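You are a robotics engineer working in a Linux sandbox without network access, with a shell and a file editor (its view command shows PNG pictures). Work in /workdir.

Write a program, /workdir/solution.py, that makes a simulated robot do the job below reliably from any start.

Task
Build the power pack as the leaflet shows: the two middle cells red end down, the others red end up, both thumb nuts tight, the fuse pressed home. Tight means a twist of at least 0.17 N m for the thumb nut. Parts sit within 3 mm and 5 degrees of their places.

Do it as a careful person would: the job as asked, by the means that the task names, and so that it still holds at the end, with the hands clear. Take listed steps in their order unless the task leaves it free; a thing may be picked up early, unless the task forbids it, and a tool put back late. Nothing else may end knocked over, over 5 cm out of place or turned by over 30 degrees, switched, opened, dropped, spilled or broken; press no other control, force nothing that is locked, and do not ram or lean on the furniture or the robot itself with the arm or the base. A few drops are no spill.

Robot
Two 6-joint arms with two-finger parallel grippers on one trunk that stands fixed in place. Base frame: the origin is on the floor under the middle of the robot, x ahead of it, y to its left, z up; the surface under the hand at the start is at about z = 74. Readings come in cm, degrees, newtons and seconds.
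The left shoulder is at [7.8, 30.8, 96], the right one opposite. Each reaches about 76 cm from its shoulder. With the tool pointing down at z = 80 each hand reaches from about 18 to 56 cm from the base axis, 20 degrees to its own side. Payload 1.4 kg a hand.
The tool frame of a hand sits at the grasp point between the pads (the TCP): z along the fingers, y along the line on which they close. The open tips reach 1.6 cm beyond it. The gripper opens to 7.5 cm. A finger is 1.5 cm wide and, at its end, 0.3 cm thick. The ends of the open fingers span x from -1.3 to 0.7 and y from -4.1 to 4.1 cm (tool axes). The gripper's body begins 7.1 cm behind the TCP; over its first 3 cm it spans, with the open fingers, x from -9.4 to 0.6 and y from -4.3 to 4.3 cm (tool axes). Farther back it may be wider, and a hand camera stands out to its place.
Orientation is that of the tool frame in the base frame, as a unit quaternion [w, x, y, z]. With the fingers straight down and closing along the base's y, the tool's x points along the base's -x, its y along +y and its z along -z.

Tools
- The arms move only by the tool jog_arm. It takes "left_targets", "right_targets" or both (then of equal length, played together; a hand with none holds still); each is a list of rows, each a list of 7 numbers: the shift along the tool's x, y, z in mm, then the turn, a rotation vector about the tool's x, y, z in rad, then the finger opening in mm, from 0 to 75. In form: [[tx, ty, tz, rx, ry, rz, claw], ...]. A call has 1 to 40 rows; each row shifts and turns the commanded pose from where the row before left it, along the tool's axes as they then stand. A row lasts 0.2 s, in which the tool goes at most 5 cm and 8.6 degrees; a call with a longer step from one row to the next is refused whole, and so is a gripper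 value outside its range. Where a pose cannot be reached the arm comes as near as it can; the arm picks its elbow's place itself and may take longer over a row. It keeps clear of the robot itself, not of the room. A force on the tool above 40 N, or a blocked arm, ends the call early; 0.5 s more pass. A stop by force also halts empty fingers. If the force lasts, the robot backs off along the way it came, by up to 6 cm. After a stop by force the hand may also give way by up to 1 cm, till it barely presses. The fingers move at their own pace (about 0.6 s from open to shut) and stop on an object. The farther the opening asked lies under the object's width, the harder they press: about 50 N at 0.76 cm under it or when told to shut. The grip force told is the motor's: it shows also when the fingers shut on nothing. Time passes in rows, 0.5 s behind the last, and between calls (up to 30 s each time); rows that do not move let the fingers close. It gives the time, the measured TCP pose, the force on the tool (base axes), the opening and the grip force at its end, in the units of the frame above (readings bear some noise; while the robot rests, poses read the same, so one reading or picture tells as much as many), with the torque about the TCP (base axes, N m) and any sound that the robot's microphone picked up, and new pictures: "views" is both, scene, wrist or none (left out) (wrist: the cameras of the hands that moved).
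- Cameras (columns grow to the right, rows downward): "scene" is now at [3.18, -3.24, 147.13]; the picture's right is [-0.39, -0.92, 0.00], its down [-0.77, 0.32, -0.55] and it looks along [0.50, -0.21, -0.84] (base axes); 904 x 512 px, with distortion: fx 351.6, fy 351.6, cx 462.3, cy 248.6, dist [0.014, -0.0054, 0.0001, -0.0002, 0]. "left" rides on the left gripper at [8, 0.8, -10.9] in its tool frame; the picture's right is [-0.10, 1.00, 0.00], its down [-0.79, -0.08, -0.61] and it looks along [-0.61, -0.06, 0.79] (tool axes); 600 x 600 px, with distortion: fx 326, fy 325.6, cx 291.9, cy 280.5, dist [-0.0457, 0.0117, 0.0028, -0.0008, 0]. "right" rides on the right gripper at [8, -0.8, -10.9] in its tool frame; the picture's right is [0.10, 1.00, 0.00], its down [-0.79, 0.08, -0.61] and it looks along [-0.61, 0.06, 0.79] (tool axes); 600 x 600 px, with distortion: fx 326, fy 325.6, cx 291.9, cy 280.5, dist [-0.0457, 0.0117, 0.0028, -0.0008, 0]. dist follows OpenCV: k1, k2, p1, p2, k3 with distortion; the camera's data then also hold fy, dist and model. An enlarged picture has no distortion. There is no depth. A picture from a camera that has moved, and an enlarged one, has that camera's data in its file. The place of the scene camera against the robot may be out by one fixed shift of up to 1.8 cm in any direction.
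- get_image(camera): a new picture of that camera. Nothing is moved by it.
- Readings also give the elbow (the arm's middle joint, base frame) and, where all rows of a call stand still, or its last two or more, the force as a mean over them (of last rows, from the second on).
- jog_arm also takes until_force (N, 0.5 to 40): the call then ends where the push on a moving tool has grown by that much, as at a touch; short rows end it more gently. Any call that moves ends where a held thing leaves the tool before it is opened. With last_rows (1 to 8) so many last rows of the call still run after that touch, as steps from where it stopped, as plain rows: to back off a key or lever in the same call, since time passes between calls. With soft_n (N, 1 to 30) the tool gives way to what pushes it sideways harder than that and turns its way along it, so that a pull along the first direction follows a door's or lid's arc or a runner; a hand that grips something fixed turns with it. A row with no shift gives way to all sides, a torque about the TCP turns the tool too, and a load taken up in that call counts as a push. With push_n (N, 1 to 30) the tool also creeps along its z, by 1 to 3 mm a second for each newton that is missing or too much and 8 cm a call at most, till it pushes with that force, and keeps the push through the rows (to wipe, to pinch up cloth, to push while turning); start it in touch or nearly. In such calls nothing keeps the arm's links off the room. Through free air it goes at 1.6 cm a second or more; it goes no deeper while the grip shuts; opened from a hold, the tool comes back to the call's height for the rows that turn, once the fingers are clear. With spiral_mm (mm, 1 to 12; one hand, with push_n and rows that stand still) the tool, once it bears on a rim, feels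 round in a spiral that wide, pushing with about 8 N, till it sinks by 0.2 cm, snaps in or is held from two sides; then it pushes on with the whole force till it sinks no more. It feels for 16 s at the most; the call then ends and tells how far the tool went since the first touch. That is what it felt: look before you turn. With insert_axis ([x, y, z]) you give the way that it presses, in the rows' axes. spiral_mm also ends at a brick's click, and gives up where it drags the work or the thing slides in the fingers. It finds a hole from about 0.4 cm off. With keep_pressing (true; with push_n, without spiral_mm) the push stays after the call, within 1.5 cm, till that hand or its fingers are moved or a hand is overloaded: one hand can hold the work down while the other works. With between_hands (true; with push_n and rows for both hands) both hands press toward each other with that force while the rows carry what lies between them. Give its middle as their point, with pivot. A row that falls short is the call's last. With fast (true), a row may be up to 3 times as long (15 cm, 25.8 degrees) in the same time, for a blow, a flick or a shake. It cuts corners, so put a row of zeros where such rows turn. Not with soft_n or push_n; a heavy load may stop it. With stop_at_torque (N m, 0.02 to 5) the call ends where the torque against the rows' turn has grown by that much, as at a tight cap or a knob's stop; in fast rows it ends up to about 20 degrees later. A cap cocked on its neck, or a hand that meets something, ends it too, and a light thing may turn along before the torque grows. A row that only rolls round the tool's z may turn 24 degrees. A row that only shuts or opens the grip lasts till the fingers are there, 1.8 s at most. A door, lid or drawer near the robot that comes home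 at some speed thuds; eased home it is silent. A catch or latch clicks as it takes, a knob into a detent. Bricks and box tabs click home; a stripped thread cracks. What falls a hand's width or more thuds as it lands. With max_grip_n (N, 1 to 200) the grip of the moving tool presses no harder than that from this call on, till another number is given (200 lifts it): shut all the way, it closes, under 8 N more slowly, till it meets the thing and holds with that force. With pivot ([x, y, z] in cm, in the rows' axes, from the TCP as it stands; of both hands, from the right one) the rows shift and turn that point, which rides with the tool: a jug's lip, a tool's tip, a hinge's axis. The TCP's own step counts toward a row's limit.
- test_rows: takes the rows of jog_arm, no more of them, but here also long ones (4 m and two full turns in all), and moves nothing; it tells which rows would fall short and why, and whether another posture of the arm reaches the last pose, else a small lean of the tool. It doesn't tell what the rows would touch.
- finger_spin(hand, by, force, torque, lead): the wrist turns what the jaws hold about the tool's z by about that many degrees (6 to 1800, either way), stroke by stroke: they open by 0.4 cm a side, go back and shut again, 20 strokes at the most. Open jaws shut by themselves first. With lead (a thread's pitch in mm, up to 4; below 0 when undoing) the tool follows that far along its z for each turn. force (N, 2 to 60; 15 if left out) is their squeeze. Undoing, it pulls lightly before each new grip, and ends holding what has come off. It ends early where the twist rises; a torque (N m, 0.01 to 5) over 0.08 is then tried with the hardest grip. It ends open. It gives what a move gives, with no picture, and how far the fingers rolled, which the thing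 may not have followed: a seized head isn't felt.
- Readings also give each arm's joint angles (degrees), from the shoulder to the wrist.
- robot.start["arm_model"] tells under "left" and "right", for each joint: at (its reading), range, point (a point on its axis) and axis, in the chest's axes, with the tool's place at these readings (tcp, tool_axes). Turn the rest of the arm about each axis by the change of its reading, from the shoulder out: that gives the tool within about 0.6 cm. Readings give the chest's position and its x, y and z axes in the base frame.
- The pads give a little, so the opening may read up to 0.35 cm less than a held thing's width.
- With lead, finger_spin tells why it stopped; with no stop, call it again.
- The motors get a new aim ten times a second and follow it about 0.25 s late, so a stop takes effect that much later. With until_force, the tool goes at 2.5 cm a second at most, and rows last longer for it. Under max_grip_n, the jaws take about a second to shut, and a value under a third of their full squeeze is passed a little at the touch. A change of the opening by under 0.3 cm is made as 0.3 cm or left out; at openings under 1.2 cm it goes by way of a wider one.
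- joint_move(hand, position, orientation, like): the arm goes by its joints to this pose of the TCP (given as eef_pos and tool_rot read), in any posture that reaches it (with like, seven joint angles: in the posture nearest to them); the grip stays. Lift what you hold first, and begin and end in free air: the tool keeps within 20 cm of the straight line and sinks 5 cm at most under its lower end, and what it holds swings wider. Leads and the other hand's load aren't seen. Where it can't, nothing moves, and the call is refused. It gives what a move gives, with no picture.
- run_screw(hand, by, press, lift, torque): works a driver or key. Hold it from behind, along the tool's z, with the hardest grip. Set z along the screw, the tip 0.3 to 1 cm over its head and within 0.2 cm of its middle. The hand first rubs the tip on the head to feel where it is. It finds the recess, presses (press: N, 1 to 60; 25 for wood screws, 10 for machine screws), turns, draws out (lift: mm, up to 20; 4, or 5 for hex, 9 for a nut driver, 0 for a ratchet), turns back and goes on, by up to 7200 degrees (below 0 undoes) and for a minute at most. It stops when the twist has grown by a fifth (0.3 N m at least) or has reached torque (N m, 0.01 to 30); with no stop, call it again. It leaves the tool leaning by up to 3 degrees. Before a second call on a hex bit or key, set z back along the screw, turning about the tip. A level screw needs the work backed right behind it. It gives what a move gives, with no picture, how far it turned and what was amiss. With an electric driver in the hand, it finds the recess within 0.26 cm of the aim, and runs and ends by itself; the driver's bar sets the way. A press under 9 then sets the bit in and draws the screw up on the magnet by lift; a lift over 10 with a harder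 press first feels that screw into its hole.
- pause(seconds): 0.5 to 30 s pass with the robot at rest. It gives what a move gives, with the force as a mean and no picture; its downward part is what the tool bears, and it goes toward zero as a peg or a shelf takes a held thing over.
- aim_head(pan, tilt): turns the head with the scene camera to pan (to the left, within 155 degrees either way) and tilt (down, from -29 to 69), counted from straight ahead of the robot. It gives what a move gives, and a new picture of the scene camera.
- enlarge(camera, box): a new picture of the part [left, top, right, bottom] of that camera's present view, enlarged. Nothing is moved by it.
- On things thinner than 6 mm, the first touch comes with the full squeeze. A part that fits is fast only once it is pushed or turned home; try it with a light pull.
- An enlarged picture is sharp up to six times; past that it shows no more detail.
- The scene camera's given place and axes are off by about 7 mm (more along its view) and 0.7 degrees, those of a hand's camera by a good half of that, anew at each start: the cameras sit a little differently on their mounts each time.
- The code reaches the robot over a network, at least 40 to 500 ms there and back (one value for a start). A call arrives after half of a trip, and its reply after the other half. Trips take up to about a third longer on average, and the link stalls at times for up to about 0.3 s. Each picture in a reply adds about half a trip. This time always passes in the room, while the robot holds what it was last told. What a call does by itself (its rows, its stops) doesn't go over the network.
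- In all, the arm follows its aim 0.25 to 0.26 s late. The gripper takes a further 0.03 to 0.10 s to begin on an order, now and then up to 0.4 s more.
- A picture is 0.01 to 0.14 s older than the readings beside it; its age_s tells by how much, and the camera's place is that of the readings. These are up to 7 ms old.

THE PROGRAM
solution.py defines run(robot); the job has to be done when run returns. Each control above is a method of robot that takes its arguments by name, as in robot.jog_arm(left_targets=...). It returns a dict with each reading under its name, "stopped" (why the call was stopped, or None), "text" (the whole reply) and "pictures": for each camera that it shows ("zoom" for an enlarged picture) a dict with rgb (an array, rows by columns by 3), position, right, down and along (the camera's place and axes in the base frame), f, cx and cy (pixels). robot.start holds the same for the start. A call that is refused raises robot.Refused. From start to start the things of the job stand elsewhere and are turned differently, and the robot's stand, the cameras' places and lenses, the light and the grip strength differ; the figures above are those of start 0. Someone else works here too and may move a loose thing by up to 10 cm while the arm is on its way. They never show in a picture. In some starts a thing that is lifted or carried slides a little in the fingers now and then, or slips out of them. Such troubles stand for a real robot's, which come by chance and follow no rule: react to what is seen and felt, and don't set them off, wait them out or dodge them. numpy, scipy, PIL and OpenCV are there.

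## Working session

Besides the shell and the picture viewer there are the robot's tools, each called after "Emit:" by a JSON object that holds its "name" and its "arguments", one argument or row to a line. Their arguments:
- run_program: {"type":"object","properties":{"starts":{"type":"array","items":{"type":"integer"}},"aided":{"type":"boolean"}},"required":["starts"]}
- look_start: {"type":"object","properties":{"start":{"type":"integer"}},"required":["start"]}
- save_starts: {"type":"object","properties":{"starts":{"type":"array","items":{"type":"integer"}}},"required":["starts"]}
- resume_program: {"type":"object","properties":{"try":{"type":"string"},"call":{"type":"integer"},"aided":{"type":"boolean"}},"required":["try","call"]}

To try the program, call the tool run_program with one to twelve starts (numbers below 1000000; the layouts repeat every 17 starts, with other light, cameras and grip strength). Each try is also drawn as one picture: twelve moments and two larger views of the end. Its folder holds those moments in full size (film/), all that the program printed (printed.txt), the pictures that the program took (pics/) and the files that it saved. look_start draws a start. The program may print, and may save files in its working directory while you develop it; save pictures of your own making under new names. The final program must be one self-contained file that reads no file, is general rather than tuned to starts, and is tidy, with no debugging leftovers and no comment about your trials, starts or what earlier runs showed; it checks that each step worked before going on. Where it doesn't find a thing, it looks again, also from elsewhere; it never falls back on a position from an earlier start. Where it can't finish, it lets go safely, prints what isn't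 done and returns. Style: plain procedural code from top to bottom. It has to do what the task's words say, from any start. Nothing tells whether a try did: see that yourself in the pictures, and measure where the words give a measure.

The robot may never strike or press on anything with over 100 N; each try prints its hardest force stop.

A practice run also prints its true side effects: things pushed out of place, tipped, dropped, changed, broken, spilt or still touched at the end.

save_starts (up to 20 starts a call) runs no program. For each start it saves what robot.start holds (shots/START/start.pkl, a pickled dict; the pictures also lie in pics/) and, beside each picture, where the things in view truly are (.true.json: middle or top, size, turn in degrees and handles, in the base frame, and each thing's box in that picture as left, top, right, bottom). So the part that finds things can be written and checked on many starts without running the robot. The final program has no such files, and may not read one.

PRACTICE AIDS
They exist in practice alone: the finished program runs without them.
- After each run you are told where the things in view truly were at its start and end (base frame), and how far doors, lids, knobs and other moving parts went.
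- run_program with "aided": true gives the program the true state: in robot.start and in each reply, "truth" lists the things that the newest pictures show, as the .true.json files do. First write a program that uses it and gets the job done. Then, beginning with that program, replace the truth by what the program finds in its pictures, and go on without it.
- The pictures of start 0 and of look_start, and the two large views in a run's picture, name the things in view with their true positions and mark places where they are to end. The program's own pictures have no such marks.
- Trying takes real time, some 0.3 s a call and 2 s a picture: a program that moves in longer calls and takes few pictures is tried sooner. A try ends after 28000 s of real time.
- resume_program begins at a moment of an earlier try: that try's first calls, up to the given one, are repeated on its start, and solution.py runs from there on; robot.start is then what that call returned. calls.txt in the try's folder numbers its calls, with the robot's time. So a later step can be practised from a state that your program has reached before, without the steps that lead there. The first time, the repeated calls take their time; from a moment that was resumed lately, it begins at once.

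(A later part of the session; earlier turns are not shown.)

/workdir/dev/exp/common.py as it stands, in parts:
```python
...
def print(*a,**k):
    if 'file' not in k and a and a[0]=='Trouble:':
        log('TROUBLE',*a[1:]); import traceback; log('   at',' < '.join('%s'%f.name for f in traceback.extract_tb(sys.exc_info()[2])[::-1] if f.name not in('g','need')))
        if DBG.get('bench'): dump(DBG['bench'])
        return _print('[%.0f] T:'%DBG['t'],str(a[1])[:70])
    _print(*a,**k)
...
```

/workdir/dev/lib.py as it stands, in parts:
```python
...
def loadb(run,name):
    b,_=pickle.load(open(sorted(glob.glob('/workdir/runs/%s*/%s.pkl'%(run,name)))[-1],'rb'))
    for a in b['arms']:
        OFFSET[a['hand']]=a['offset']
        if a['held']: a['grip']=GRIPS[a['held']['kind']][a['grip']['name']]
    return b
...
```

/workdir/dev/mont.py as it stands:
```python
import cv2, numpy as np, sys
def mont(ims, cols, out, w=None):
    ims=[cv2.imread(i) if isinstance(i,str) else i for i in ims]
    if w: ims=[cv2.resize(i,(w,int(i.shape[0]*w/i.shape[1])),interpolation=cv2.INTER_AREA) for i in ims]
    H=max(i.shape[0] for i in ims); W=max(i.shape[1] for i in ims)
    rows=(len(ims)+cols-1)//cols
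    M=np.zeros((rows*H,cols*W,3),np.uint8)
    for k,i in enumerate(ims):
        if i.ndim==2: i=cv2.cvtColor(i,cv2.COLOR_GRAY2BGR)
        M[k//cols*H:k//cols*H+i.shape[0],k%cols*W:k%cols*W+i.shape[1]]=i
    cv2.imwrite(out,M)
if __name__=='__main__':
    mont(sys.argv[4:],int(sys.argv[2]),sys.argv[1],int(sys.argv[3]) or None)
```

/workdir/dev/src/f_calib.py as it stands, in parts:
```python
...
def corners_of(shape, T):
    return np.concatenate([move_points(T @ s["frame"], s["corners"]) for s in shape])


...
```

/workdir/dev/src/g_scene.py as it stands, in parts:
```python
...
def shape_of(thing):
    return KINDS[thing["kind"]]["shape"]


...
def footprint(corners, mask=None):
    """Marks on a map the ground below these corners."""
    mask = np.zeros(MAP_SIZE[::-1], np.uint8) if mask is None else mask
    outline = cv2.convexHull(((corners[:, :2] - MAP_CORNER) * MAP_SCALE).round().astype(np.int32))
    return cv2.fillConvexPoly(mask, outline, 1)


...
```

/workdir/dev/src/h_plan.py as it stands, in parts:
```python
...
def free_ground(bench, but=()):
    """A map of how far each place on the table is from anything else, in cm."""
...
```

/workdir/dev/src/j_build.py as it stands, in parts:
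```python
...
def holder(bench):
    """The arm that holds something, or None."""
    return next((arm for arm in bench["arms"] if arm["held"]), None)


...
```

```bash
cd /workdir/dev; cat exp/common.py exp/full.py rs.sh build.sh lg.sh lib.py an27.py; ls ../runs | tail -8; ls ../runs/040_start39 ../runs/040_start39/* | head -60
```

```text
import pickle,time,os,sys,base64,zlib
np.set_printoptions(precision=2,suppress=True,linewidth=200)
NAME={'base':'pack base','cell':'cell','frame':'spacer frame','wide cap':'wide contact cap','narrow cap':'narrow contact cap','board':'protection board','nut':'thumb nut','fuse':'fuse'}
DBG=dict(t=0,n=0,calls=0,truth=None,pics=[],shots=True,keep=False)
LOG=open('log.txt','w')
def log(*a): print('[%d|%.0f]'%(DBG['calls'],DBG['t']),*a,file=LOG,flush=True)
def say(*a): log(*a); print('[%.0f]'%DBG['t'],*a)
class Spy:
    def __init__(s,r): s.r=r; s.start=r.start; s.Refused=r.Refused
    def __getattr__(s,k):
        f=getattr(s.r,k)
        def g(**kw):
            out=f(**kw); DBG['calls']+=1; DBG['t']=out.get('time_s',DBG['t']); DBG['last']=out
            if out.get('truth'): DBG['truth']=out['truth']
            if out.get('stopped'): log('STOP',k,out['stopped'])
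            extra=[l for l in out.get('text','').split('\n') if not l.startswith(('time_s','left_','right_','chest','head','right joints','left joints','stopped','picture','zoom')) and l.strip()]
            if k=='jog_arm' and extra: log('TEXT',' | '.join(extra)[:300])
            for key in out:
                if 'sound' in key or 'heard' in key: log('SOUND',out[key])
            return out
        return g
def truth(name,t=None,all=False):
    t=t or DBG['truth'] or []; t=t['things'] if isinstance(t,dict) else t
    return [x for x in t if all or x['name']==name]
def tpose(t): return pose(rz(t['yaw']),(*t['centre'][:2],t['foot_top_z'][0]))
def dd(A,B):
    d=difference(A,B); return np.r_[d[:3],np.degrees(d[3:])].round(2)
def shot(pic,items,label):
    if not DBG['shots']: return
    im=(255*(np.clip(pic['image'],0,255)/255)**.8).astype(np.uint8)[...,::-1].copy(); view=inv(pic['frame'])
    for k,(shape,T,others) in enumerate(items):
        p,o,c,b=contour(shape,view@T,others)
        for u in project(pic,move_points(view@T,p)):
            if abs(u).max()<5000: cv2.circle(im,(int(u[0]*16),int(u[1]*16)),14,[(255,0,255),(0,255,255),(255,255,0)][k%3],-1,cv2.LINE_AA,4)
    cv2.putText(im,'%d %s'%(DBG['calls'],label),(5,22),0,.7,(0,255,255),2)
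    DBG['n']+=1
    if DBG.get('keep'): pickle.dump((dict(pic,image=pic['image'].round().clip(0,255).astype(np.uint8),items=None),items,label,DBG.get('seats')),open('p%03d.pkl'%DBG['n'],'wb'))
    cv2.imwrite('d%03d_%d.jpg'%(DBG['n'],DBG['calls']),im,[1,85])
_fit=fit; _track=track
def fit(picture,shape,T,about,spread,others,reaches=(.6,.25)):
    out=_fit(picture,shape,T,about,spread,others,reaches); DBG['fits']=DBG.get('fits',[])[-20:]+[(out[1],out[0],shape,others)]; return out
def track(picture,shape,T,turns,reach,things,spread,axes=np.eye(3),slack=0.25):
    out=_track(picture,shape,T,turns,reach,things,spread,axes,slack)
    if 'own' in picture: DBG['tracks']=DBG.get('tracks',[])[-1:]+[(picture,shape,T,turns,reach,[dict(t) for t in things],spread,axes,slack)]
    return out
def dump(bench):
    save(bench,'end%d'%DBG['calls']); pickle.dump(DBG.get('tracks'),open('tracks%d.pkl'%DBG['calls'],'wb'))
def traced(name):
    f=globals()[name]
    def g(*a,**k):
        log('>',name,*[x.get('hand') or x.get('name') or x.get('kind') for x in a if isinstance(x,dict) and 'things' not in x and 'image' not in x])
        return f(*a,**k)
    globals()[name]=g
for _n in ('pick_up','put_down','hand_over','slide_base','hunt','survey','clear_hands','tighten','tamp'): traced(_n)
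def best_fit(T):
    c=[f for f in DBG['fits'] if np.allclose(f[1],T,atol=2e-3)]
    return c[-1] if c else max(DBG['fits'],key=lambda f:f[0])
_see_hold=see_hold
def see_hold(bench,arm,picture,margin=.05):
    DBG['fits']=[]; h=arm['hold']
    try: return _see_hold(bench,arm,picture,margin)
    finally:
        s,T,shape,others=best_fit(tool(arm)@arm['hold'])
        log('  hold',arm['held']['kind'],'score',[round(f[0],2) for f in DBG['fits']],'change',dd(np.eye(4),arm['hold']@inv(h)),'vs grip',dd(np.eye(4),arm['hold']@arm['grip']['tool']),'w',arm['width'])
        picture['items']=[(shape,T,others)]
        if picture['f']>650 or s<.6: shot(picture,picture['items'],'hold %.2f'%s)
_see_pack=see_pack
def see_pack(bench,picture,reach=0.0):
    DBG['fits']=[]; B=bench['base']['pose']; DBG['seats']=[(t['kind'],t['seat']) for t in mounted(bench)]
    try: _see_pack(bench,picture,reach)
    finally:
        s,T,shape,others=best_fit(bench['base']['pose'])
        log('  pack score',[round(f[0],2) for f in DBG['fits']],'change',dd(B@pose(p=5*UP),bench['base']['pose']@pose(p=5*UP)))
        shot(picture,picture.get('items',[])+[(shape,T,others)],'pack %.2f'%s)
_locate=locate
def locate(bench,picture,thing,reach):
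    DBG['fits']=[]; A=thing['pose']; ok=_locate(bench,picture,thing,reach)
    if DBG['fits']:
        s,T,shape,others=best_fit(thing['pose'])
        log('  locate',thing['kind'],ok,[round(f[0],2) for f in DBG['fits']],'moved',thing['pose'][:3,3]-A[:3,3],'turn',dd(A,thing['pose'])[3:],'at',thing['pose'][:3,3])
        if reach>1.5: shot(picture,[(shape,T,others)],'locate %.2f'%s)
    return ok
_grasp=grasp
def grasp(arm,part,grip,T,up,rise):
    try: _grasp(arm,part,grip,T,up,rise)
    finally: log('  grasp',arm['hand'],part['kind'],'lean',grip['lean'],'miss',dd(tool(arm),T),'w',arm['width'],'q',arm['q'].round())
def save(bench,name):
    b=dict(bench,robot=None,arms=[dict(a,robot=None,reply=None,lens=dict(a['lens'],rgb=np.zeros(a['lens']['rgb'].shape[:2]+(0,)))) for a in bench['arms']])
    pickle.dump((b,DBG['calls']),open('%s.pkl'%name,'wb')); log('SAVED',name,'call',DBG['calls'])
def load(robot,path):
    b,DBG['calls']=pickle.loads(zlib.decompress(base64.b64decode(STATE))) if path is None else pickle.load(open(path,'rb'))
    b['robot']=robot
    for t in b['things']:
        t['pose']=rigid(t['pose'])
        if 'seat' in t: t['seat']=rigid(t['seat'])
    for a in b['arms']:
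        a.setdefault('sag',np.zeros(6)); a.setdefault('claw_told',a['claw']); a['robot']=robot; OFFSET[a['hand']]=a['offset']
        if a['held']: a['grip']=GRIPS[a['held']['kind']][a['grip']['name']]
    return b
_overview=overview
def overview(robot):
    p=_overview(robot); pickle.dump(dict(pic=dict(p,rgb=p['rgb'].round().astype(np.uint8)),truth=truth(None,all=True)),open('ov%d.pkl'%DBG['calls'],'wb')); return p
def seat_miss(bench,arm,seat):
    P=inv(bench['base']['pose'])@tool(arm)@arm['hold']
    return np.r_[P[:3,3]-seat[:3,3],np.degrees(rotvec(P[:3,:3]@seat[:3,:3].T))].round(2)
_enter=enter
def enter(bench,arm,step,seat,shift):
    ok=_enter(bench,arm,step,seat,shift); log(' ENTER',step['name'],np.round(shift,2),ok,seat_miss(bench,arm,seat),arm['reply'][arm['hand']+'_force']); return ok
_sink=sink
def sink(bench,arm,seat):
    ok=_sink(bench,arm,seat); log(' SINK',ok,seat_miss(bench,arm,seat),arm['reply'][arm['hand']+'_force']); return ok
_print=print
def print(*a,**k):
    if 'file' not in k and a and a[0]=='Trouble:':
        log('TROUBLE',*a[1:]); import traceback; log('   at',' < '.join('%s'%f.name for f in traceback.extract_tb(sys.exc_info()[2])[::-1] if f.name not in('g','need')))
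        if DBG.get('bench'): dump(DBG['bench'])
        return _print('[%.0f] T:'%DBG['t'],str(a[1])[:70])
    _print(*a,**k)
_trim=trim
def trim(arm,goal,span,within):
    c,s=steering(arm,goal); log('   trim',(c*np.linalg.norm(s-np.outer(s[:,1],s[2]/s[2,1]),axis=0))[[0,3]],c[5].round(2)); return _trim(arm,goal,span,within)
_seat_error=seat_error
def seat_error(bench,arm,part):
    DBG['fits']=[]; r=_seat_error(bench,arm,part); log(' SEAT',part['kind'],r[0],'tilt %.1f'%r[1],[round(f[0],2) for f in DBG['fits']]); return r
_swing=swing
def swing(arm,nut,turns,heights=(0,),press=0.0):
    _swing(arm,nut,turns,heights,press); r=arm['reply']; h=arm['hand']
    at=turn_of(arm,nut,np.array(turns,float))
    log('   swing',np.round(turns),'P',press,'at %.1f'%at,'w',arm['width'],'off',dd(on_nut(nut,at),tool(arm))[:3],r[h+'_force'],'T',r[h+'_ft_torque'][2])
_see_nut=see_nut
def see_nut(bench,arm,nut,swung=0):
    _see_nut(bench,arm,nut,swung); B=bench['base']['pose']; log('  nut left %.3f'%(nut['seat'][2,3]-NUT_HOME),B[:2,3],np.degrees(np.arctan2(B[1,0],B[0,0])).round(1),nut.get('twists'))
_plan_slide=plan_slide
def plan_slide(bench):
    t=time.time(); path,parts=_plan_slide(bench); f=lambda B:(B[:2,3].round(1),np.degrees(np.arctan2(B[1,0],B[0,0])).round(),round(awkwardness(B),1))
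    log('PLAN',f(bench['base']['pose']),path and f(path[-1]),[(p['kind'],p['pose'][:2,3].round()) for p in parts],'%.1fs'%(time.time()-t)); return path,parts
FROM=None
_persist=persist; _open=open_bench; _run=run; _solve=solve_offsets; _find=find_missing
def solve_offsets(arms,sightings,base):
    r=_solve(arms,sightings,base); log('  calib',len(sightings),'rms %.2f'%r[1],r[0][:3,3]); return r
def find_missing(bench,picture,kinds):
    n=len(bench['things']); _find(bench,picture,kinds)
    log('  found',[(t['kind'],middle_of(t).round(1).tolist()) for t in bench['things'][n:]],'missing',missing(bench,COUNTS))
    shot(picture,[(shape_of(t),t['pose'],[]) for t in bench['things'] if np.linalg.norm(t['pose'][:3,3]-picture['frame'][:3,3])>15 and (inv(picture['frame'])@t['pose'])[2,3]>10],'find')
def open_bench(robot,arms):
    if FROM:
        b=load(robot,FROM); DBG['skip']=b.get('done',0); DBG['bench']=b
        for a in b['arms']: a['lens']=dict(a['lens'],rgb=np.zeros((600,600,0)))
        if b.get('trouble'): DBG['retry']=True
        return b
    b=DBG['bench']=_open(robot,arms); b['done']=0; save(b,'s0'); return b
def persist(bench,action,*d):
    if DBG.get('skip'): DBG['skip']-=1; return True
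    if DBG.pop('retry',0): bench['trouble']=False; clear_hands(bench); survey(bench)
    log('==',action.__name__,d and d[0]['name']); ok=_persist(bench,action,*d)
    if ok: bench['done']+=1; save(bench,'s%d'%bench['done'])
    return ok
def dump(bench):
    bench['trouble']=True; save(bench,'t%d'%DBG['calls']); bench['trouble']=False; pickle.dump(DBG.get('tracks'),open('tracks%d.pkl'%DBG['calls'],'wb'))
def run(robot):
    try: _run(Spy(robot))
    except Exception:
        import traceback; log(traceback.format_exc()); _print(traceback.format_exc()[-500:])
        if DBG.get('bench'): dump(DBG['bench'])
_make_arm=make_arm
def make_arm(robot,hand): return None if FROM else _make_arm(robot,hand)
#!/bin/bash
# rs.sh RUN checkpoint : builds for resume ; rs.sh alone: builds for a whole run
cd /workdir/dev
if [ -z "$1" ]; then sed -i "1s#.*#FROM=None#" exp/full.py; else sed -i "1s#.*#FROM='/workdir/runs/$1/$2.pkl'#" exp/full.py; grep "SAVED $2 " ../runs/$1/log.txt; fi
./build.sh full
#!/bin/bash
cd /workdir/dev
cat src/*.py ${1:+exp/common.py exp/$1.py} > /workdir/solution.py
python3 -m py_compile /workdir/solution.py && wc -l /workdir/solution.py
#!/bin/bash
# lg.sh RUN from to [grep -v pattern]
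awk -F'[][|]' -v a=$2 -v b=$3 '$2>=a&&$2<=b' /workdir/runs/$1/log.txt | sed 's/np.float64//g; s/array//g; s/  */ /g; s/\[ /[/g' | grep -v "SAVED" | grep -Ev "${4:-XXXX}" | cut -c1-${W:-170}
import glob,pickle,sys,time,os,json
for _f in sorted(glob.glob('/workdir/dev/src/*.py')): exec(compile(open(_f).read(),_f,'exec'))
np.set_printoptions(precision=2,suppress=True,linewidth=200)
sys.path.insert(0,'/workdir/dev')
from mont import mont
def overlay(pic,items,others=(),crop=True,scale=1,gamma=0.8):
    im=(255*(np.clip(pic['image'],0,255)/255)**gamma).astype(np.uint8)[...,::-1].copy()
    if scale!=1: im=cv2.resize(im,None,fx=scale,fy=scale,interpolation=cv2.INTER_CUBIC)
    U=[]
    for k,(shape,T) in enumerate(items):
        p,o,c,b=contour(shape,T,others); uv=(project(pic,move_points(T,p))+.5)*scale-.5; U.append(uv)
        for u in uv:
            if abs(u).max()<5000: cv2.circle(im,(int(u[0]*16),int(u[1]*16)),12,[(255,0,255),(0,255,255),(255,255,0)][k%3],-1,cv2.LINE_AA,4)
    if crop and sum(len(u) for u in U):
        U=np.concatenate(U); a=np.maximum(U.min(0)-25,0).astype(int); b=(U.max(0)+25).astype(int)
        if (b-a).min()>10 and a[0]<im.shape[1]-10 and a[1]<im.shape[0]-10: im=im[a[1]:b[1],a[0]:b[0]]
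    return im
def undist(p,zoom=1.5,box=None):
    h,w=p['rgb'].shape[:2]; K=np.array([[p['f'],0,p['cx']],[0,p['fy'],p['cy']],[0,0,1]]); K2=K.copy(); K2[1,1]=p['f']; K2[:2]*=zoom
    m=cv2.initUndistortRectifyMap(K,np.array(p['dist']),None,K2,(int(w*zoom),int(h*zoom)),cv2.CV_32FC1)
    return dict(p,rgb=cv2.remap(p['rgb'],*m,cv2.INTER_CUBIC),f=K2[0,0],cx=K2[0,2],cy=K2[1,2])
def loadb(run,name):
    b,_=pickle.load(open(sorted(glob.glob('/workdir/runs/%s*/%s.pkl'%(run,name)))[-1],'rb'))
    for a in b['arms']:
        OFFSET[a['hand']]=a['offset']
        if a['held']: a['grip']=GRIPS[a['held']['kind']][a['grip']['name']]
    return b
def readpic(f):
    j=json.load(open(f[:-4]+'.json')); j=j.get('camera_data',j)
    return dict(j,rgb=cv2.imread(f)[...,::-1].copy(),f=j.get('f',j.get('fx')))
class Replay:
    def __init__(s,run,k=0):
        fs=sorted(glob.glob(sorted(glob.glob('/workdir/runs/%s*'%run))[-1]+'/pics/*.png')); i=[n for n,f in enumerate(fs) if 'scene' in f and '/000' not in f][k]; s.fs=fs[i:]
    def aim_head(s,**k): return dict(pictures=dict(scene=readpic(s.fs.pop(0))))
    def enlarge(s,**k): return dict(pictures=dict(zoom=readpic(s.fs.pop(0))))
from lib import *
class R: pass
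for f in sorted(glob.glob('/workdir/runs/01[12]_*/ov.pkl')):
    d=pickle.load(open(f,'rb')); p=prepare(d['pic'])
    seen=spot(p,"base",[],table_top(p),spread=(2,2,2,.7,.7,8),least=.6); base=dict(kind='base',pose=level(seen[0]))
    b=dict(arms=[dict(held=None,hand=h) for h in ('right','left')],base=base,things=[base],reserved=np.zeros(MAP_SIZE[::-1],np.uint8))
    chart_bench(b,dict(p,frame=base['pose']@inv(seen[0])@p['frame']))
    t=time.time(); path,parts=plan_slide(b); g=lambda B:(B[:2,3].round(1),np.degrees(np.arctan2(B[1,0],B[0,0])).round(),round(awkwardness(B),1))
    t1=time.time(); sh=shut_in(b,(path or [base['pose']])[-1])
    print(f.split('/')[-2],missing(b,COUNTS),g(base['pose']),path and g(path[-1]),[(q['kind'],q['pose'][:2,3].round()) for q in parts],'shut',[(q['kind'],q['pose'][:2,3].round()) for q in without(sh,parts)],'%.1f %.1f'%(t1-t,time.time()-t1))
    pickle.dump(b,open('/tmp/b_%s.pkl'%f.split('/')[-2],'wb'))
036_start6
037_start6
038_start6
039_start0
040_start34
040_start37
040_start38
040_start39
../runs/040_start39/calls.txt
../runs/040_start39/d001_29.jpg
../runs/040_start39/d002_31.jpg
../runs/040_start39/d003_45.jpg
../runs/040_start39/d004_52.jpg
../runs/040_start39/d005_59.jpg
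../runs/040_start39/d006_66.jpg
../runs/040_start39/d007_73.jpg
../runs/040_start39/d008_80.jpg
../runs/040_start39/film.png
../runs/040_start39/log.txt
../runs/040_start39/ov45.pkl
../runs/040_start39/ov52.pkl
../runs/040_start39/ov59.pkl
../runs/040_start39/ov66.pkl
../runs/040_start39/ov7.pkl
../runs/040_start39/ov73.pkl
../runs/040_start39/ov80.pkl
../runs/040_start39/printed.txt
../runs/040_start39/s0.pkl
../runs/040_start39/solution.py
../runs/040_start39/t36.pkl
../runs/040_start39/t45.pkl
../runs/040_start39/t52.pkl
../runs/040_start39/t59.pkl
../runs/040_start39/t66.pkl
../runs/040_start39/t73.pkl
../runs/040_start39/t80.pkl
../runs/040_start39/t82.pkl
../runs/040_start39/t84.pkl
../runs/040_start39/t86.pkl
../runs/040_start39/tracks36.pkl
../runs/040_start39/tracks45.pkl
../runs/040_start39/tracks52.pkl
../runs/040_start39/tracks59.pkl
../runs/040_start39/tracks66.pkl
../runs/040_start39/tracks73.pkl
../runs/040_start39/tracks80.pkl
../runs/040_start39/tracks82.pkl
../runs/040_start39/tracks84.pkl
../runs/040_start39/tracks86.pkl

../runs/040_start39:
calls.txt
d001_29.jpg
d002_31.jpg
d003_45.jpg
d004_52.jpg
d005_59.jpg
d006_66.jpg
d007_73.jpg
d008_80.jpg
film
film.png
log.txt
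ov45.pkl
ov52.pkl
ov59.pkl
ov66.pkl
ov7.pkl
```

```bash
cd /workdir/dev; ./lg.sh 040_start39 0 46 'calib' | head -30; cat > an37.py <<'E'
from lib import *
b=loadb('040_start39','t36')
def draw(b,name,extra=()):
    im=np.dstack([b['bare']*90+40,b['bare']*90+40+b['reserved']*60,b['bare']*90+40]).astype(np.uint8)
    for t in b['things']:
        m=footprint(corners_of(shape_of(t),t['pose'])); im[m>0]=(255,200,100) if t['kind']!='base' else (0,0,255)
    for c in extra: im[footprint(c)>0]=(0,255,255)
    im=cv2.resize(im,None,fx=2,fy=2,interpolation=0)
    im=np.ascontiguousarray(im.transpose(1,0,2)[::-1,::-1]); cv2.imwrite(name,im)
draw(b,'a.png')
f=free_ground(b)
print((f>4).sum()/16,(f>6).sum()/16,(f>8).sum()/16)
arm=holder(b); print(arm['hand'],arm['grip']['lean'],arm['grip']['name'],arm['grip']['up'])
E
python3 an37.py
```

```text
[29|73] found [('board', [41.6, 8.9, 75.0]), ('rest', [51.6, -23.2, 75.0]), ('wide cap', [40.0, -29.4, 74.6]), ('narrow cap', [53.4, -37.0, 74.6]), ('cell', [40.4, 23.4, 
[29|73] == ready_base ()
[29|73] > hunt
[29|73] PLAN (([59.4, -3.4]), (-84.0), (102.0)) (([39.5, -4.5]), (-72.0), (1.8)) [('board', ([42., 9.])), ('nut', ([43., -11.]))] 11.9s
[29|73] > pick_up board left
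[31|101] locate board True [0.99] moved [0.01 0.14 0.92] turn [-1.5 0.21 -0.4 ] at [41.56 9.05 74.55]
[34|108] grasp left board lean 0 miss [0.06 0.02 -0.05 0.2 0.06 0.34] w 1.1 q [-36. 45. 89. 45. -0. 68.]
[36|111] hold board score [0.67, 0.98] change [-0. -0.06 0.01 0.15 -0.12 0.3 ] vs grip [0.06 -0.06 -0.03 0.15 -0.06 0.3 ] w 1.1
[36|111] > put_down left board
[36|111] TROUBLE there is no place to put the board down
[36|111] at put_down < set_aside < ready_base < persist
[36|111] > clear_hands
[40|122] > survey
[45|123] locate rest True [0.94] moved [0.04 -0.02 -0.05] turn [0.16 0.08 0.06] at [51.61 -23.2 73.92]
[45|123] locate wide cap True [0.9] moved [0.06 -0.05 -0.1 ] turn [-0.06 0.32 -0.05] at [40.04 -29.46 73.89]
[45|123] locate narrow cap True [1.0] moved [0.08 -0.07 -0.11] turn [0.13 -0.09 -0.08] at [53.45 -37.06 73.86]
[45|123] locate cell True [0.95] moved [0.05 0.03 -0.07] turn [0.08 0.03 4.93] at [40.47 23.42 74.1 ]
[45|123] locate cell True [0.92] moved [0.04 0.01 -0.05] turn [0. -0.16 13.42] at [33.74 6.93 74.13]
[45|123] locate cell True [0.96] moved [0.03 -0.01 -0.04] turn [-0.02 0.16 10.05] at [59.81 13.8 74.13]
[45|123] locate cell True [0.94] moved [-0.02 -0. -0.02] turn [0.07 0.37 -8.3 ] at [64.3 14.16 74.15]
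[45|123] locate cell True [0.92] moved [0.03 -0.03 -0.03] turn [-0.24 0.1 -9.28] at [54.78 11.27 74.16]
[45|123] locate cell True [0.89] moved [0.03 -0.03 -0.04] turn [-0.31 0.04 7.16] at [49.38 15.95 74.15]
[45|123] locate holder True [0.99] moved [-0.04 -0.03 0.06] turn [0.05 0.08 -0.03] at [51.84 15.87 74.12]
[45|123] locate frame True [1.0] moved [0.01 -0. -0.01] turn [-0. -0.01 -0. ] at [34.13 18.01 73.99]
[45|123] locate fuse True [0.92] moved [0.09 -0.04 -0.2 ] turn [0.46 -0.04 0.04] at [33.64 -15.27 74.22]
[45|123] locate nut True [0.96] moved [0.05 -0.01 -0.07] turn [0.01 -0.38 -2.13] at [42.92 -11.44 73.92]
[45|123] locate nut True [0.94] moved [0.05 -0.02 -0.09] turn [0.17 -0.12 0.17] at [40.48 -16.56 73.9 ]
[45|123] found [] missing []
[45|123] PLAN (([59.4, -3.4]), (-84.0), (102.0)) (([39.5, -4.5]), (-72.0), (1.8)) [('nut', ([43., -11.]))] 4.5s
[45|123] > put_down left board
1034.0625 599.5625 314.75
left 0 8 [0. 0. 1.]
```

View /workdir/dev/a.png

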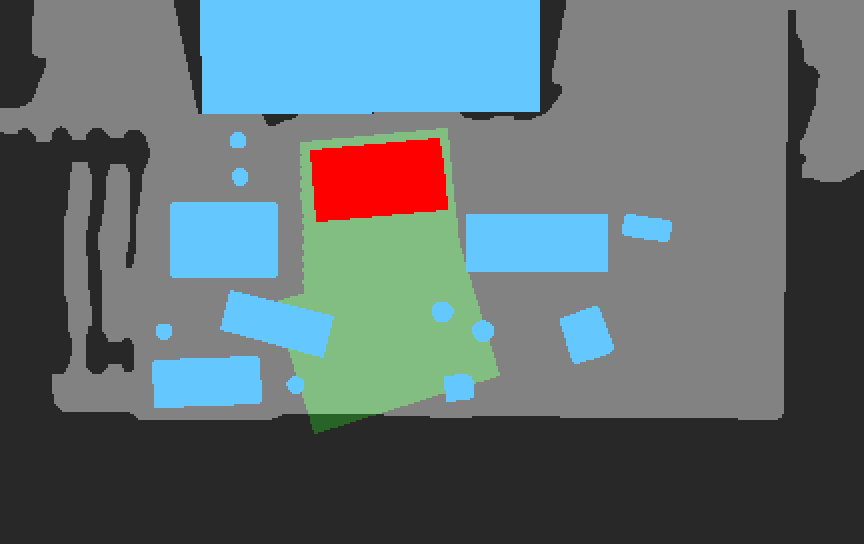

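View /workdir/runs/040_start39/d001_29.jpg

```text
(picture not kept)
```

```bash
cd /workdir/dev; cat mk_benches.py; ls ../shots | tr '\n' ' '; ls ../runs/*/ov*.pkl | awk -F/ '{print $3}' | uniq | tr '\n' ' '; cat src/c_models.py; sed -n 1,61p src/a_math.py
```

```text
from lib import *
out={}
for f in sorted(glob.glob('/workdir/runs/01[12]_*/ov.pkl')):
    d=pickle.load(open(f,'rb')); p=prepare(d['pic']); th,table,bare=first_survey(p)
    out[f.split('/')[-2]]=(th,table,bare); print(f,len(th))
pickle.dump(out,open('benches.pkl','wb'))
0 1 10 11 12 13 14 15 16 2 3 4 5 6 7 8 9 011_start0 011_start1 012_start19 012_start20 012_start21 012_start23 012_start24 012_start26 013_start14 017_start14 017_start9 032_start9 034_start1 034_start14 034_start2 034_start6 037_start6 038_start6 040_start34 040_start37 040_start38 040_start39 

# ----------------------------------------------------------------------------- the parts
# Each part's frame sits in the middle of its underside, with z up and x along the pack.

COLUMN, ROW, POST = 2.7, 1.7, 5.61
SOCKETS = [(i * COLUMN, j * ROW) for i in (0, -1, 1) for j in (1, -1)]
POSTS = [(-POST, 0), (POST, 0)]


def decal(outline, z, colour, step=0.2):
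    return prism(outline, z, z + 0.01, colour, step=step)


def white_plate(outline, height, holes):
    """Only the top of a white plate stands out from the table; its sides are in shade."""
    return [prism(outline, 0, height - 0.02, "none", holes), prism(outline, height - 0.02, height, "white", holes)]


BASE = [prism(outline_box(8.13, 4.42), 0, 1.1, "none"), decal(outline_box(8.115, 4.405), 1.11, "white", 0.3),
        prism(outline_box(4.29, 3.08, 0.37), 1.12, 2.6, "black", [(x, y, 1.0) for x, y in SOCKETS]),
        prism(outline_box(0.77, 1.27, 0.15, (7.41, 0)), 1.12, 2.31, "brass", bevel=0.12)]
BASE += [decal(outline_disc(0.62, at), 1.2, "white") for at in SOCKETS]
BASE += [prism(outline_disc(0.647, at, 6, np.pi / 6), 1.12, 6.25, "brass") for at in POSTS]
BASE += [prism(outline_disc(0.3, at, 16), 6.25, 9.87, "grey", bevel=0.08) for at in POSTS]
BASE += [decal(outline_box(*arm, at=(x, -3.8)), 1.12, "red") for x in (-COLUMN, COLUMN)
         for arm in ((0.415, 0.108), (0.108, 0.415))]
CELL = [prism(outline_disc(0.92), 0, 5.25, "green", bevel=0.05),
        prism(outline_disc(0.92), 5.25, 6.5, "red", bevel=0.05),
        decal(outline_disc(0.415), 6.5, "grey"), decal(outline_disc(0.73), -0.01, "grey")]
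FRAME = white_plate(outline_box(6.61, 2.985, 0.42), 0.8, [(*at, 0.965) for at in SOCKETS] + [(*at, 0.345) for at in POSTS])
WIDE = [prism(outline_box(2.6, 2.95, 0.5), 0, 1.2, "blue", bevel=0.03), decal(outline_box(2.01, 2.26), 1.2, "orange")]
NARROW = [prism(outline_box(1.25, 2.95, 0.5), 0, 1.2, "red", bevel=0.03), decal(outline_box(0.66, 2.26), 1.2, "orange")]
BOARD = [prism(outline_box(6.59, 2.485), 1.3, 1.6, "green", [(x, y, 0.378) for x, y in POSTS]),
         prism(outline_box(1.69, 0.585), 1.6, 2.87, "black"),
         prism(outline_box(1.085, 0.435, at=(-2.51, -1.85)), 1.6, 2.39, "white")]
BOARD += [prism(outline_box(0.4, 0.45, at=(x, 1.66)), 1.6, 1.82, "black") for x in (-0.6, 0.6, 1.8, 3.0)]
BOARD += [prism(outline_disc(0.6, at, 8), 0, 1.3, "none", [(*at, 0.378)]) for at in POSTS]
NUT = [prism(outline_disc(1.205), 0.43, 1.39, "brass", [(0, 0, 0.34)], step=0.15),
       prism(outline_disc(0.6, n=8), 0, 0.43, "none")]
FUSE = [prism(outline_box(1.44, 0.45, 0.1), 1.19, 3.3, "orange", bevel=0.08, step=0.15)]
FUSE += [prism(outline_box(0.41, 0.03, at=(x, 0)), 0, 1.19, "grey", step=0.15) for x in (-0.83, 0.83)]
HOLDER = white_plate(outline_box(6.6, 4.6, 0.5), 1.6, [(x, y, 1.0) for x in (-4.6, 0, 4.6) for y in (-2.7, 2.7)])
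REST = [prism(outline_box(8.75, 3.5), 0, 0.5, "wood", step=0.4),
        prism(outline_box(0.48, 3.2, at=(-6.6, 0)), 0.5, 1.6, "wood", step=0.4),
        prism(outline_box(0.48, 3.2, at=(1.4, 0)), 0.5, 1.6, "wood", step=0.4),
        prism(outline_box(0.9, 1.8, at=(6.85, 0)), 0.5, 2.1, "wood", step=0.4)]
LEAFLET = placed([prism(outline_box(15.1, 21.1, at=(15.1, 0)), -0.1, 0, "white", step=0.8)], pose(ry(-60)))
LEAFLET += [hull([(x, y, z) for x, z in ((0.4, 0), (15.5, 26), (24, 26), (24, 0)) for y in (-21, 21)], step=1.5)]


# ----------------------------------------------------------------------------- the hand

TIP = 1.5
FINGER = [(TIP, -0.45, 0.65, 0.27), (-1.2, -2.7, 0.68, 0.72), (-5.0, -6.0, 0.7, 2.6), (-7.1, -8.8, 0.7, 3.2)]


def block(xs, ys, zs):
    return hull([(x, y, z) for x in xs for y in ys for z in zs])


def fingers(opening, pad=0.0):
    """The fingers in the tool's frame, grown by pad."""
    return [hull([(x, side * (opening / 2 + y), z + pad * (z > 0)) for z, x0, x1, thick in levels
                  for x in (x0 - pad, x1 + pad) for y in (-pad, thick + pad)])
            for side in (-1, 1) for levels in zip(FINGER, FINGER[1:])]


def fingertips():
    """The faces that make the outline of the wide open fingers, as the hand's camera sees it."""
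    solids = []
    for side in (-1, 1):
        inner = ((0.65, 1.4), (-0.41, 1.4), (-1.61, 0.1), (-4.23, -3.9), (0.65, -3.9))
        solids.append(hull([(x, side * y, z) for x, z in inner for y in (3.765, 3.785)], "black", 0.08))
        for edge in (((1.4, 0.25), (-0.94, 0.67), (-3.9, 0.67)), ((0.06, 0.1), (-3.9, 1.88))):
            solids.append(hull([(x, side * (3.765 + y), z) for z, thick in edge for y in (0.01, thick)
                                for x in (0.62, 0.64)], "black", 0.08))
    return [dict(s, edges=s["edges"][s["edges"][:, 2] > -2.9]) for s in solids]


PALM = [block((-9.8, 1.2), (-5.2, 5.2), (-6.2, -10.2))]
WRIST = [block((6.3, 10), (-2.7, 2.7), (-9.2, -13.4)), block((-1, 8), (-1.5, 1.5), (-10, -14)),
         block((-8.4, -0.4), (-4, 4), (-10, -17)), block((-9.9, 1.1), (-5.5, 5.5), (-14, -28))]
ROBOT_PLATE = [block((-10, 17), (-48, 48), (81.5, 86.5))]
import functools
import itertools

import numpy as np
import cv2
from scipy.optimize import least_squares
from scipy.spatial import ConvexHull
from scipy.spatial.transform import Rotation

UP = np.array([0.0, 0.0, 1.0])
TABLE = 74.0


# ----------------------------------------------------------------------------- poses (cm, degrees)

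def rot(v):
    return cv2.Rodrigues(np.array(v, float).reshape(3, 1))[0]


def rotvec(R):
    return Rotation.from_matrix(R).as_rotvec()


def rx(degrees):
    c, s = np.cos(np.radians(degrees)), np.sin(np.radians(degrees))
    return np.array([[1, 0, 0], [0, c, -s], [0, s, c]])


def ry(degrees):
    c, s = np.cos(np.radians(degrees)), np.sin(np.radians(degrees))
    return np.array([[c, 0, s], [0, 1, 0], [-s, 0, c]])


def rz(degrees):
    c, s = np.cos(np.radians(degrees)), np.sin(np.radians(degrees))
    return np.array([[c, -s, 0], [s, c, 0], [0, 0, 1]])


def pose(R=None, p=(0, 0, 0)):
    T = np.eye(4)
    if R is not None:
        T[:3, :3] = R
    T[:3, 3] = p
    return T


def inv(T):
    return pose(T[:3, :3].T, -T[:3, :3].T @ T[:3, 3])


def rigid(T):
    """A pose freed of rounding errors."""
    return pose(rot(rotvec(T[:3, :3])), T[:3, 3])


def move_points(T, points):
    return np.asarray(points, float) @ T[:3, :3].T + T[:3, 3]


def unit(v):
    return v / np.maximum(np.linalg.norm(v, axis=-1, keepdims=True), 1e-9)
```

```bash
cd /workdir/dev; cat an36.py; python3 an36.py 040_start37 | head -24;  python3 an36.py 040_start34 | head -24
```

```text
from lib import *
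import re
run=sys.argv[1]
names=[m.group(1) for l in open(sorted(glob.glob('/workdir/runs/%s*/log.txt'%run))[-1]) for m in [re.search(r'SAVED (\w+)',l)] if m]
for n in names:
    b=loadb(run,n); print(n.ljust(5),*[('%s sag'%a['hand'][0],a['sag'].round(1),'band',a['band'].round(1)) for a in b['arms']])
s0    ('r sag', array([ 0. ,  0.3, -0. ,  0.2,  0.1,  0.1]), 'band', array([0.5, 0.8, 0.8, 0.6, 0.9, 0.6])) ('l sag', array([0. , 0. , 0.1, 0. , 0. , 0.1]), 'band', array([0.3, 0.8, 0.8, 0.7, 0.6, 0.7]))
s1    ('r sag', array([ 0. ,  0.3, -0. ,  0.2,  0.1,  0.1]), 'band', array([0.5, 0.8, 0.8, 0.6, 0.9, 0.6])) ('l sag', array([-0.3,  0.2,  0. ,  0. , -0. , -0.1]), 'band', array([0.3, 0.8, 0.8, 0.7, 0.6, 0.6]))
s2    ('r sag', array([-0.1,  0.3,  0. ,  0.2,  0.3,  0.1]), 'band', array([0.5, 0.8, 0.8, 0.6, 0.8, 0.6])) ('l sag', array([ 0.1,  0.2,  0.3,  0.1, -0. ,  0.1]), 'band', array([0.2, 0.8, 0.7, 0.6, 0.7, 0.6]))
t70   ('r sag', array([-0.1,  0.2,  0.1,  0.2,  0.3, -0.2]), 'band', array([0.5, 0.8, 0.8, 0.6, 0.8, 0.6])) ('l sag', array([ 0.1,  0.2,  0.3,  0.1, -0. ,  0.1]), 'band', array([0.2, 0.8, 0.7, 0.6, 0.7, 0.6]))
s3    ('r sag', array([-0.1,  0.7,  0.2,  0.3,  0.2, -0.7]), 'band', array([0.5, 0.8, 0.8, 0.6, 0.9, 0.7])) ('l sag', array([-0.2,  0.2,  0.4,  0.2, -0.1, -0.3]), 'band', array([0.2, 0.8, 0.7, 0.6, 0.7, 0.5]))
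s4    ('r sag', array([ 0.3,  0.4,  0.3,  0.2,  0.7, -0.2]), 'band', array([0.6, 0.8, 0.7, 0.6, 0.9, 0.8])) ('l sag', array([-0.1, -0.1,  0.5, -0.1,  0.1,  0. ]), 'band', array([0.2, 0.9, 0.8, 0.7, 0.7, 0.5]))
s5    ('r sag', array([ 0.3,  0.4,  0.3,  0.2,  0.7, -0.2]), 'band', array([0.6, 0.8, 0.7, 0.6, 0.9, 0.8])) ('l sag', array([-0.1, -0. ,  0.6, -0.2,  0.3, -0.3]), 'band', array([0.2, 0.8, 0.8, 0.7, 0.6, 0.4]))
s6    ('r sag', array([ 0. ,  0.7, -0. ,  0.4,  0.2, -0.1]), 'band', array([0.6, 0.7, 0.8, 0.6, 0.8, 0.7])) ('l sag', array([ 0.1,  0.1,  0.2,  0.1,  0.1, -0.1]), 'band', array([0.2, 0.9, 0.8, 0.6, 0.6, 0.4]))
s7    ('r sag', array([ 0.3,  0.7, -0.5,  0.4,  0.2,  0.2]), 'band', array([0.6, 0.8, 0.9, 0.6, 0.8, 0.8])) ('l sag', array([-0.2,  0.3, -0.1,  0.5,  0.7, -0.1]), 'band', array([0.2, 0.9, 0.9, 0.6, 0.6, 0.5]))
s8    ('r sag', array([ 0.3,  0.7, -0.5,  0.4,  0.2,  0.2]), 'band', array([0.6, 0.8, 0.9, 0.6, 0.8, 0.8])) ('l sag', array([ 0. ,  0. ,  0.4, -0.1,  0.5,  0. ]), 'band', array([0.2, 0.8, 0.8, 0.6, 0.6, 0.5]))
s9    ('r sag', array([-0.1,  0.7,  0. ,  0.2,  0.2, -0.1]), 'band', array([0.6, 0.7, 0.8, 0.5, 0.8, 0.7])) ('l sag', array([ 0.2,  0.3, -0.1,  0.2,  0.3,  0.1]), 'band', array([0.2, 0.9, 0.8, 0.5, 0.6, 0.5]))
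t230  ('r sag', array([-0.2,  0.4, -0. ,  0.6,  0.2, -0.4]), 'band', array([0.6, 0.8, 0.8, 0.6, 0.8, 0.7])) ('l sag', array([ 0.2,  0.3, -0.1,  0.2,  0.3,  0.1]), 'band', array([0.2, 0.9, 0.8, 0.5, 0.6, 0.5]))
s10   ('r sag', array([-0.1,  0.6,  0.2,  0.2,  0.2, -0.2]), 'band', array([0.5, 0.8, 0.8, 0.5, 0.8, 0.6])) ('l sag', array([ 0.2,  0.3, -0.1,  0.2,  0.3,  0.1]), 'band', array([0.2, 0.9, 0.8, 0.5, 0.6, 0.5]))
s11   ('r sag', array([-0.1,  0.6,  0.4,  0.2, -0.1, -0.3]), 'band', array([0.5, 0.7, 0.8, 0.5, 0.9, 0.6])) ('l sag', array([ 0.2,  0.3, -0.1,  0.2,  0.3,  0.1]), 'band', array([0.2, 0.9, 0.8, 0.5, 0.6, 0.5]))
s12   ('r sag', array([-0. ,  0.7,  0.1,  0.2,  0.1, -0.1]), 'band', array([0.5, 0.8, 0.8, 0.5, 0.8, 0.5])) ('l sag', array([ 0.2,  0.3, -0.1,  0.2,  0.3,  0.1]), 'band', array([0.2, 0.9, 0.8, 0.5, 0.6, 0.5]))
s13   ('r sag', array([-0.1,  0.6, -0. ,  0.3, -0.4, -0.4]), 'band', array([0.5, 0.8, 0.8, 0.5, 0.7, 0.5])) ('l sag', array([ 0.2,  0.3, -0.1,  0.2,  0.3,  0.1]), 'band', array([0.2, 0.9, 0.8, 0.5, 0.6, 0.5]))
s14   ('r sag', array([-0. ,  0.6,  0.1,  0.2, -0.4, -0.5]), 'band', array([0.5, 0.8, 0.8, 0.5, 0.7, 0.4])) ('l sag', array([ 0.2,  0.3, -0.1,  0.2,  0.3,  0.1]), 'band', array([0.2, 0.9, 0.8, 0.5, 0.6, 0.5]))
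s15   ('r sag', array([-0. ,  0.4,  0.6,  0. , -0.4, -0.4]), 'band', array([0.5, 0.7, 0.7, 0.5, 0.7, 0.5])) ('l sag', array([ 0.2,  0.3, -0.1,  0.2,  0.3,  0.1]), 'band', array([0.2, 0.9, 0.8, 0.5, 0.6, 0.5]))
s16   ('r sag', array([-0.1,  0.8, -0.4,  0.4,  0.3, -0.2]), 'band', array([0.5, 0.7, 0.9, 0.6, 0.7, 0.6])) ('l sag', array([ 0. , -0.4,  0.4,  0.2,  0.4, -0.2]), 'band', array([0.3, 0.9, 0.7, 0.5, 0.6, 0.6]))
s0    ('r sag', array([-0. ,  0.1,  0.2,  0.1, -0. , -0. ]), 'band', array([0.3, 0.8, 0.7, 0.6, 0.8, 0.7])) ('l sag', array([-0. ,  0.1, -0.3,  0.4, -0.1,  0.2]), 'band', array([0.4, 0.8, 0.6, 0.6, 0.7, 0.6]))
s1    ('r sag', array([-0. ,  0.1,  0.2,  0.1, -0. , -0. ]), 'band', array([0.3, 0.8, 0.7, 0.6, 0.8, 0.7])) ('l sag', array([-0. ,  0.3,  0.4,  0.1,  0. , -0.1]), 'band', array([0.3, 0.7, 0.7, 0.6, 0.7, 0.6]))
s2    ('r sag', array([0.1, 0.4, 0.1, 0.1, 0.3, 0.1]), 'band', array([0.3, 0.8, 0.8, 0.6, 0.9, 0.6])) ('l sag', array([-0.2,  0.5,  0.1,  0. , -0.1, -0. ]), 'band', array([0.4, 0.8, 0.7, 0.6, 0.8, 0.6]))
s3    ('r sag', array([ 0.1,  0.3, -0. ,  0.4,  0.3,  0.2]), 'band', array([0.3, 0.8, 0.7, 0.7, 0.9, 0.4])) ('l sag', array([ 0. ,  0.3,  0.3, -0.2, -0.2,  0.1]), 'band', array([0.4, 0.8, 0.8, 0.6, 0.7, 0.6]))
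s4    ('r sag', array([-0.2,  0.3, -0.4,  0.6,  0.1, -0.1]), 'band', array([0.3, 0.8, 0.8, 0.7, 0.9, 0.4])) ('l sag', array([-0. ,  0.3,  0. , -0. ,  0.2, -0.1]), 'band', array([0.4, 0.8, 0.8, 0.6, 0.6, 0.6]))
s5    ('r sag', array([-0.2,  0.3, -0.4,  0.6,  0.1, -0.1]), 'band', array([0.3, 0.8, 0.8, 0.7, 0.9, 0.4])) ('l sag', array([-0.1,  0.3,  0.2, -0.1, -0. ,  0.1]), 'band', array([0.3, 0.7, 0.7, 0.6, 0.6, 0.6]))
s6    ('r sag', array([-0.2,  0.3, -0.4,  0.6,  0.1, -0.1]), 'band', array([0.3, 0.8, 0.8, 0.7, 0.9, 0.4])) ('l sag', array([-0. ,  0.5,  0.2, -0. ,  0.1,  0.1]), 'band', array([0.3, 0.8, 0.9, 0.6, 0.6, 0.6]))
s7    ('r sag', array([ 0.2,  0.1,  0. ,  0. , -0.1,  0.3]), 'band', array([0.2, 0.9, 0.8, 0.7, 0.8, 0.4])) ('l sag', array([-0.1,  0.4,  0.2, -0. ,  0. ,  0.1]), 'band', array([0.3, 0.8, 0.9, 0.6, 0.6, 0.6]))
s8    ('r sag', array([ 0.2, -0. ,  0.1,  0. , -0. ,  0.1]), 'band', array([0.2, 0.9, 0.7, 0.6, 0.8, 0.5])) ('l sag', array([ 0.1,  0.4,  0. ,  0.2, -0. ,  0. ]), 'band', array([0.3, 0.8, 0.7, 0.4, 0.6, 0.6]))
s9    ('r sag', array([ 0.4,  0.3, -0.1,  0.3, -0.1,  0.3]), 'band', array([0.2, 0.8, 0.8, 0.6, 0.8, 0.4])) ('l sag', array([ 0. ,  0.1, -0. ,  0.2, -0. ,  0.1]), 'band', array([0.3, 0.8, 0.7, 0.4, 0.6, 0.6]))
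s10   ('r sag', array([0.2, 0.1, 0.1, 0.3, 0.1, 0.3]), 'band', array([0.2, 0.7, 0.7, 0.7, 0.7, 0.4])) ('l sag', array([ 0. ,  0.1, -0.2,  0.5, -0. ,  0.1]), 'band', array([0.3, 0.7, 0.7, 0.4, 0.6, 0.6]))
s11   ('r sag', array([ 0.3,  0.3, -0.3,  0.4, -0.1,  0.3]), 'band', array([0.2, 0.8, 0.7, 0.6, 0.8, 0.4])) ('l sag', array([ 0.1,  0.2, -0.3,  0.4, -0.1,  0. ]), 'band', array([0.3, 0.7, 0.7, 0.4, 0.6, 0.6]))
s12   ('r sag', array([ 0.4,  0.3, -0.4,  0.5,  0. ,  0.4]), 'band', array([0.2, 0.8, 0.7, 0.6, 0.7, 0.4])) ('l sag', array([ 0.2,  0.3, -0.1,  0.3,  0.1,  0.1]), 'band', array([0.3, 0.8, 0.6, 0.4, 0.6, 0.6]))
s13   ('r sag', array([ 0.4,  0.3, -0.4,  0.5,  0. ,  0.4]), 'band', array([0.2, 0.8, 0.7, 0.6, 0.7, 0.4])) ('l sag', array([ 0. ,  0.5, -1.1,  0.8,  0.1, -0. ]), 'band', array([0.4, 0.8, 0.6, 0.5, 0.6, 0.6]))
s14   ('r sag', array([ 0.3,  0.3,  0. ,  0.3, -0.3, -0. ]), 'band', array([0.3, 0.8, 0.6, 0.5, 0.8, 0.4])) ('l sag', array([-0.4,  0.1, -0.8,  0.6,  0.1, -0.4]), 'band', array([0.4, 0.7, 0.6, 0.5, 0.6, 0.6]))
s15   ('r sag', array([ 0.3,  0.2,  0.2,  0.2, -0.3, -0.1]), 'band', array([0.3, 0.8, 0.5, 0.5, 0.8, 0.5])) ('l sag', array([-0.4,  0.1, -0.8,  0.6,  0.1, -0.4]), 'band', array([0.4, 0.7, 0.6, 0.5, 0.6, 0.6]))
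s16   ('r sag', array([ 0. ,  0.5, -0.3,  0.6,  0. ,  0. ]), 'band', array([0.3, 0.9, 0.5, 0.6, 0.8, 0.6])) ('l sag', array([-0.1,  1.3, -2. ,  1.7, -0. , -0. ]), 'band', array([0.4, 0.7, 0.5, 0.4, 0.6, 0.6]))
```

```bash
cd /workdir/dev; sed -n 55,68p ../runs/040_start38/calls.txt | cut -c1-260; ./lg.sh 040_start38 50 70 'locate'
```

```text
55 160.2 s jog_arm
56 170.6 s jog_arm
57 170.8 s enlarge
58 173.4 s jog_arm
59 175.9 s jog_arm
60 178.2 s jog_arm
61 180.4 s jog_arm
62 181.3 s jog_arm
63 184.2 s jog_arm
64 185.1 s jog_arm
65 189.3 s jog_arm
66 190.5 s aim_head
67 190.8 s enlarge
68 191.1 s enlarge
[50|148] hold nut score [0.4, 1.0] change [-0.1 0.02 0.02 0.05 -0.07 0.07] vs grip [-0.4 0.02 -0.25 0.05 -0.21 0.07] w 2.32
[50|148] > put_down right nut
[52|154] hold nut score [0.98] change [-0. -0. 0. -0. 0. -0.] vs grip [-0.4 0.02 -0.25 0.05 -0.21 0.07] w 2.32
[55|160] PLAN (([54.7, 0.6]), (160.0), (91.6)) (([41., -6.]), (115.0), (1.7)) [('board', ([56., -16.]))] 6.0s
[55|160] > pick_up board right
[61|180] grasp right board lean 10 miss [-0.64 0.42 -0.09 -0.83 -1.26 0.29] w 2.6 q [15. 69. 42. 63. 5. 33.]
[61|180] TROUBLE the fingers do not get round the board
[61|180] at grasp < grasp < pick_up < set_aside < ready_base < persist
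[61|180] > clear_hands
[65|189] > survey
[70|190] found [] missing []
[70|190] > hunt
[70|190] PLAN (([54.7, 0.6]), (160.0), (91.6)) (([38. , -1.5]), (90.0), (1.3)) [('cell', ([34., 7.])), ('nut', ([39., 7.]))] 6.1s
[70|190] > pick_up cell left
```

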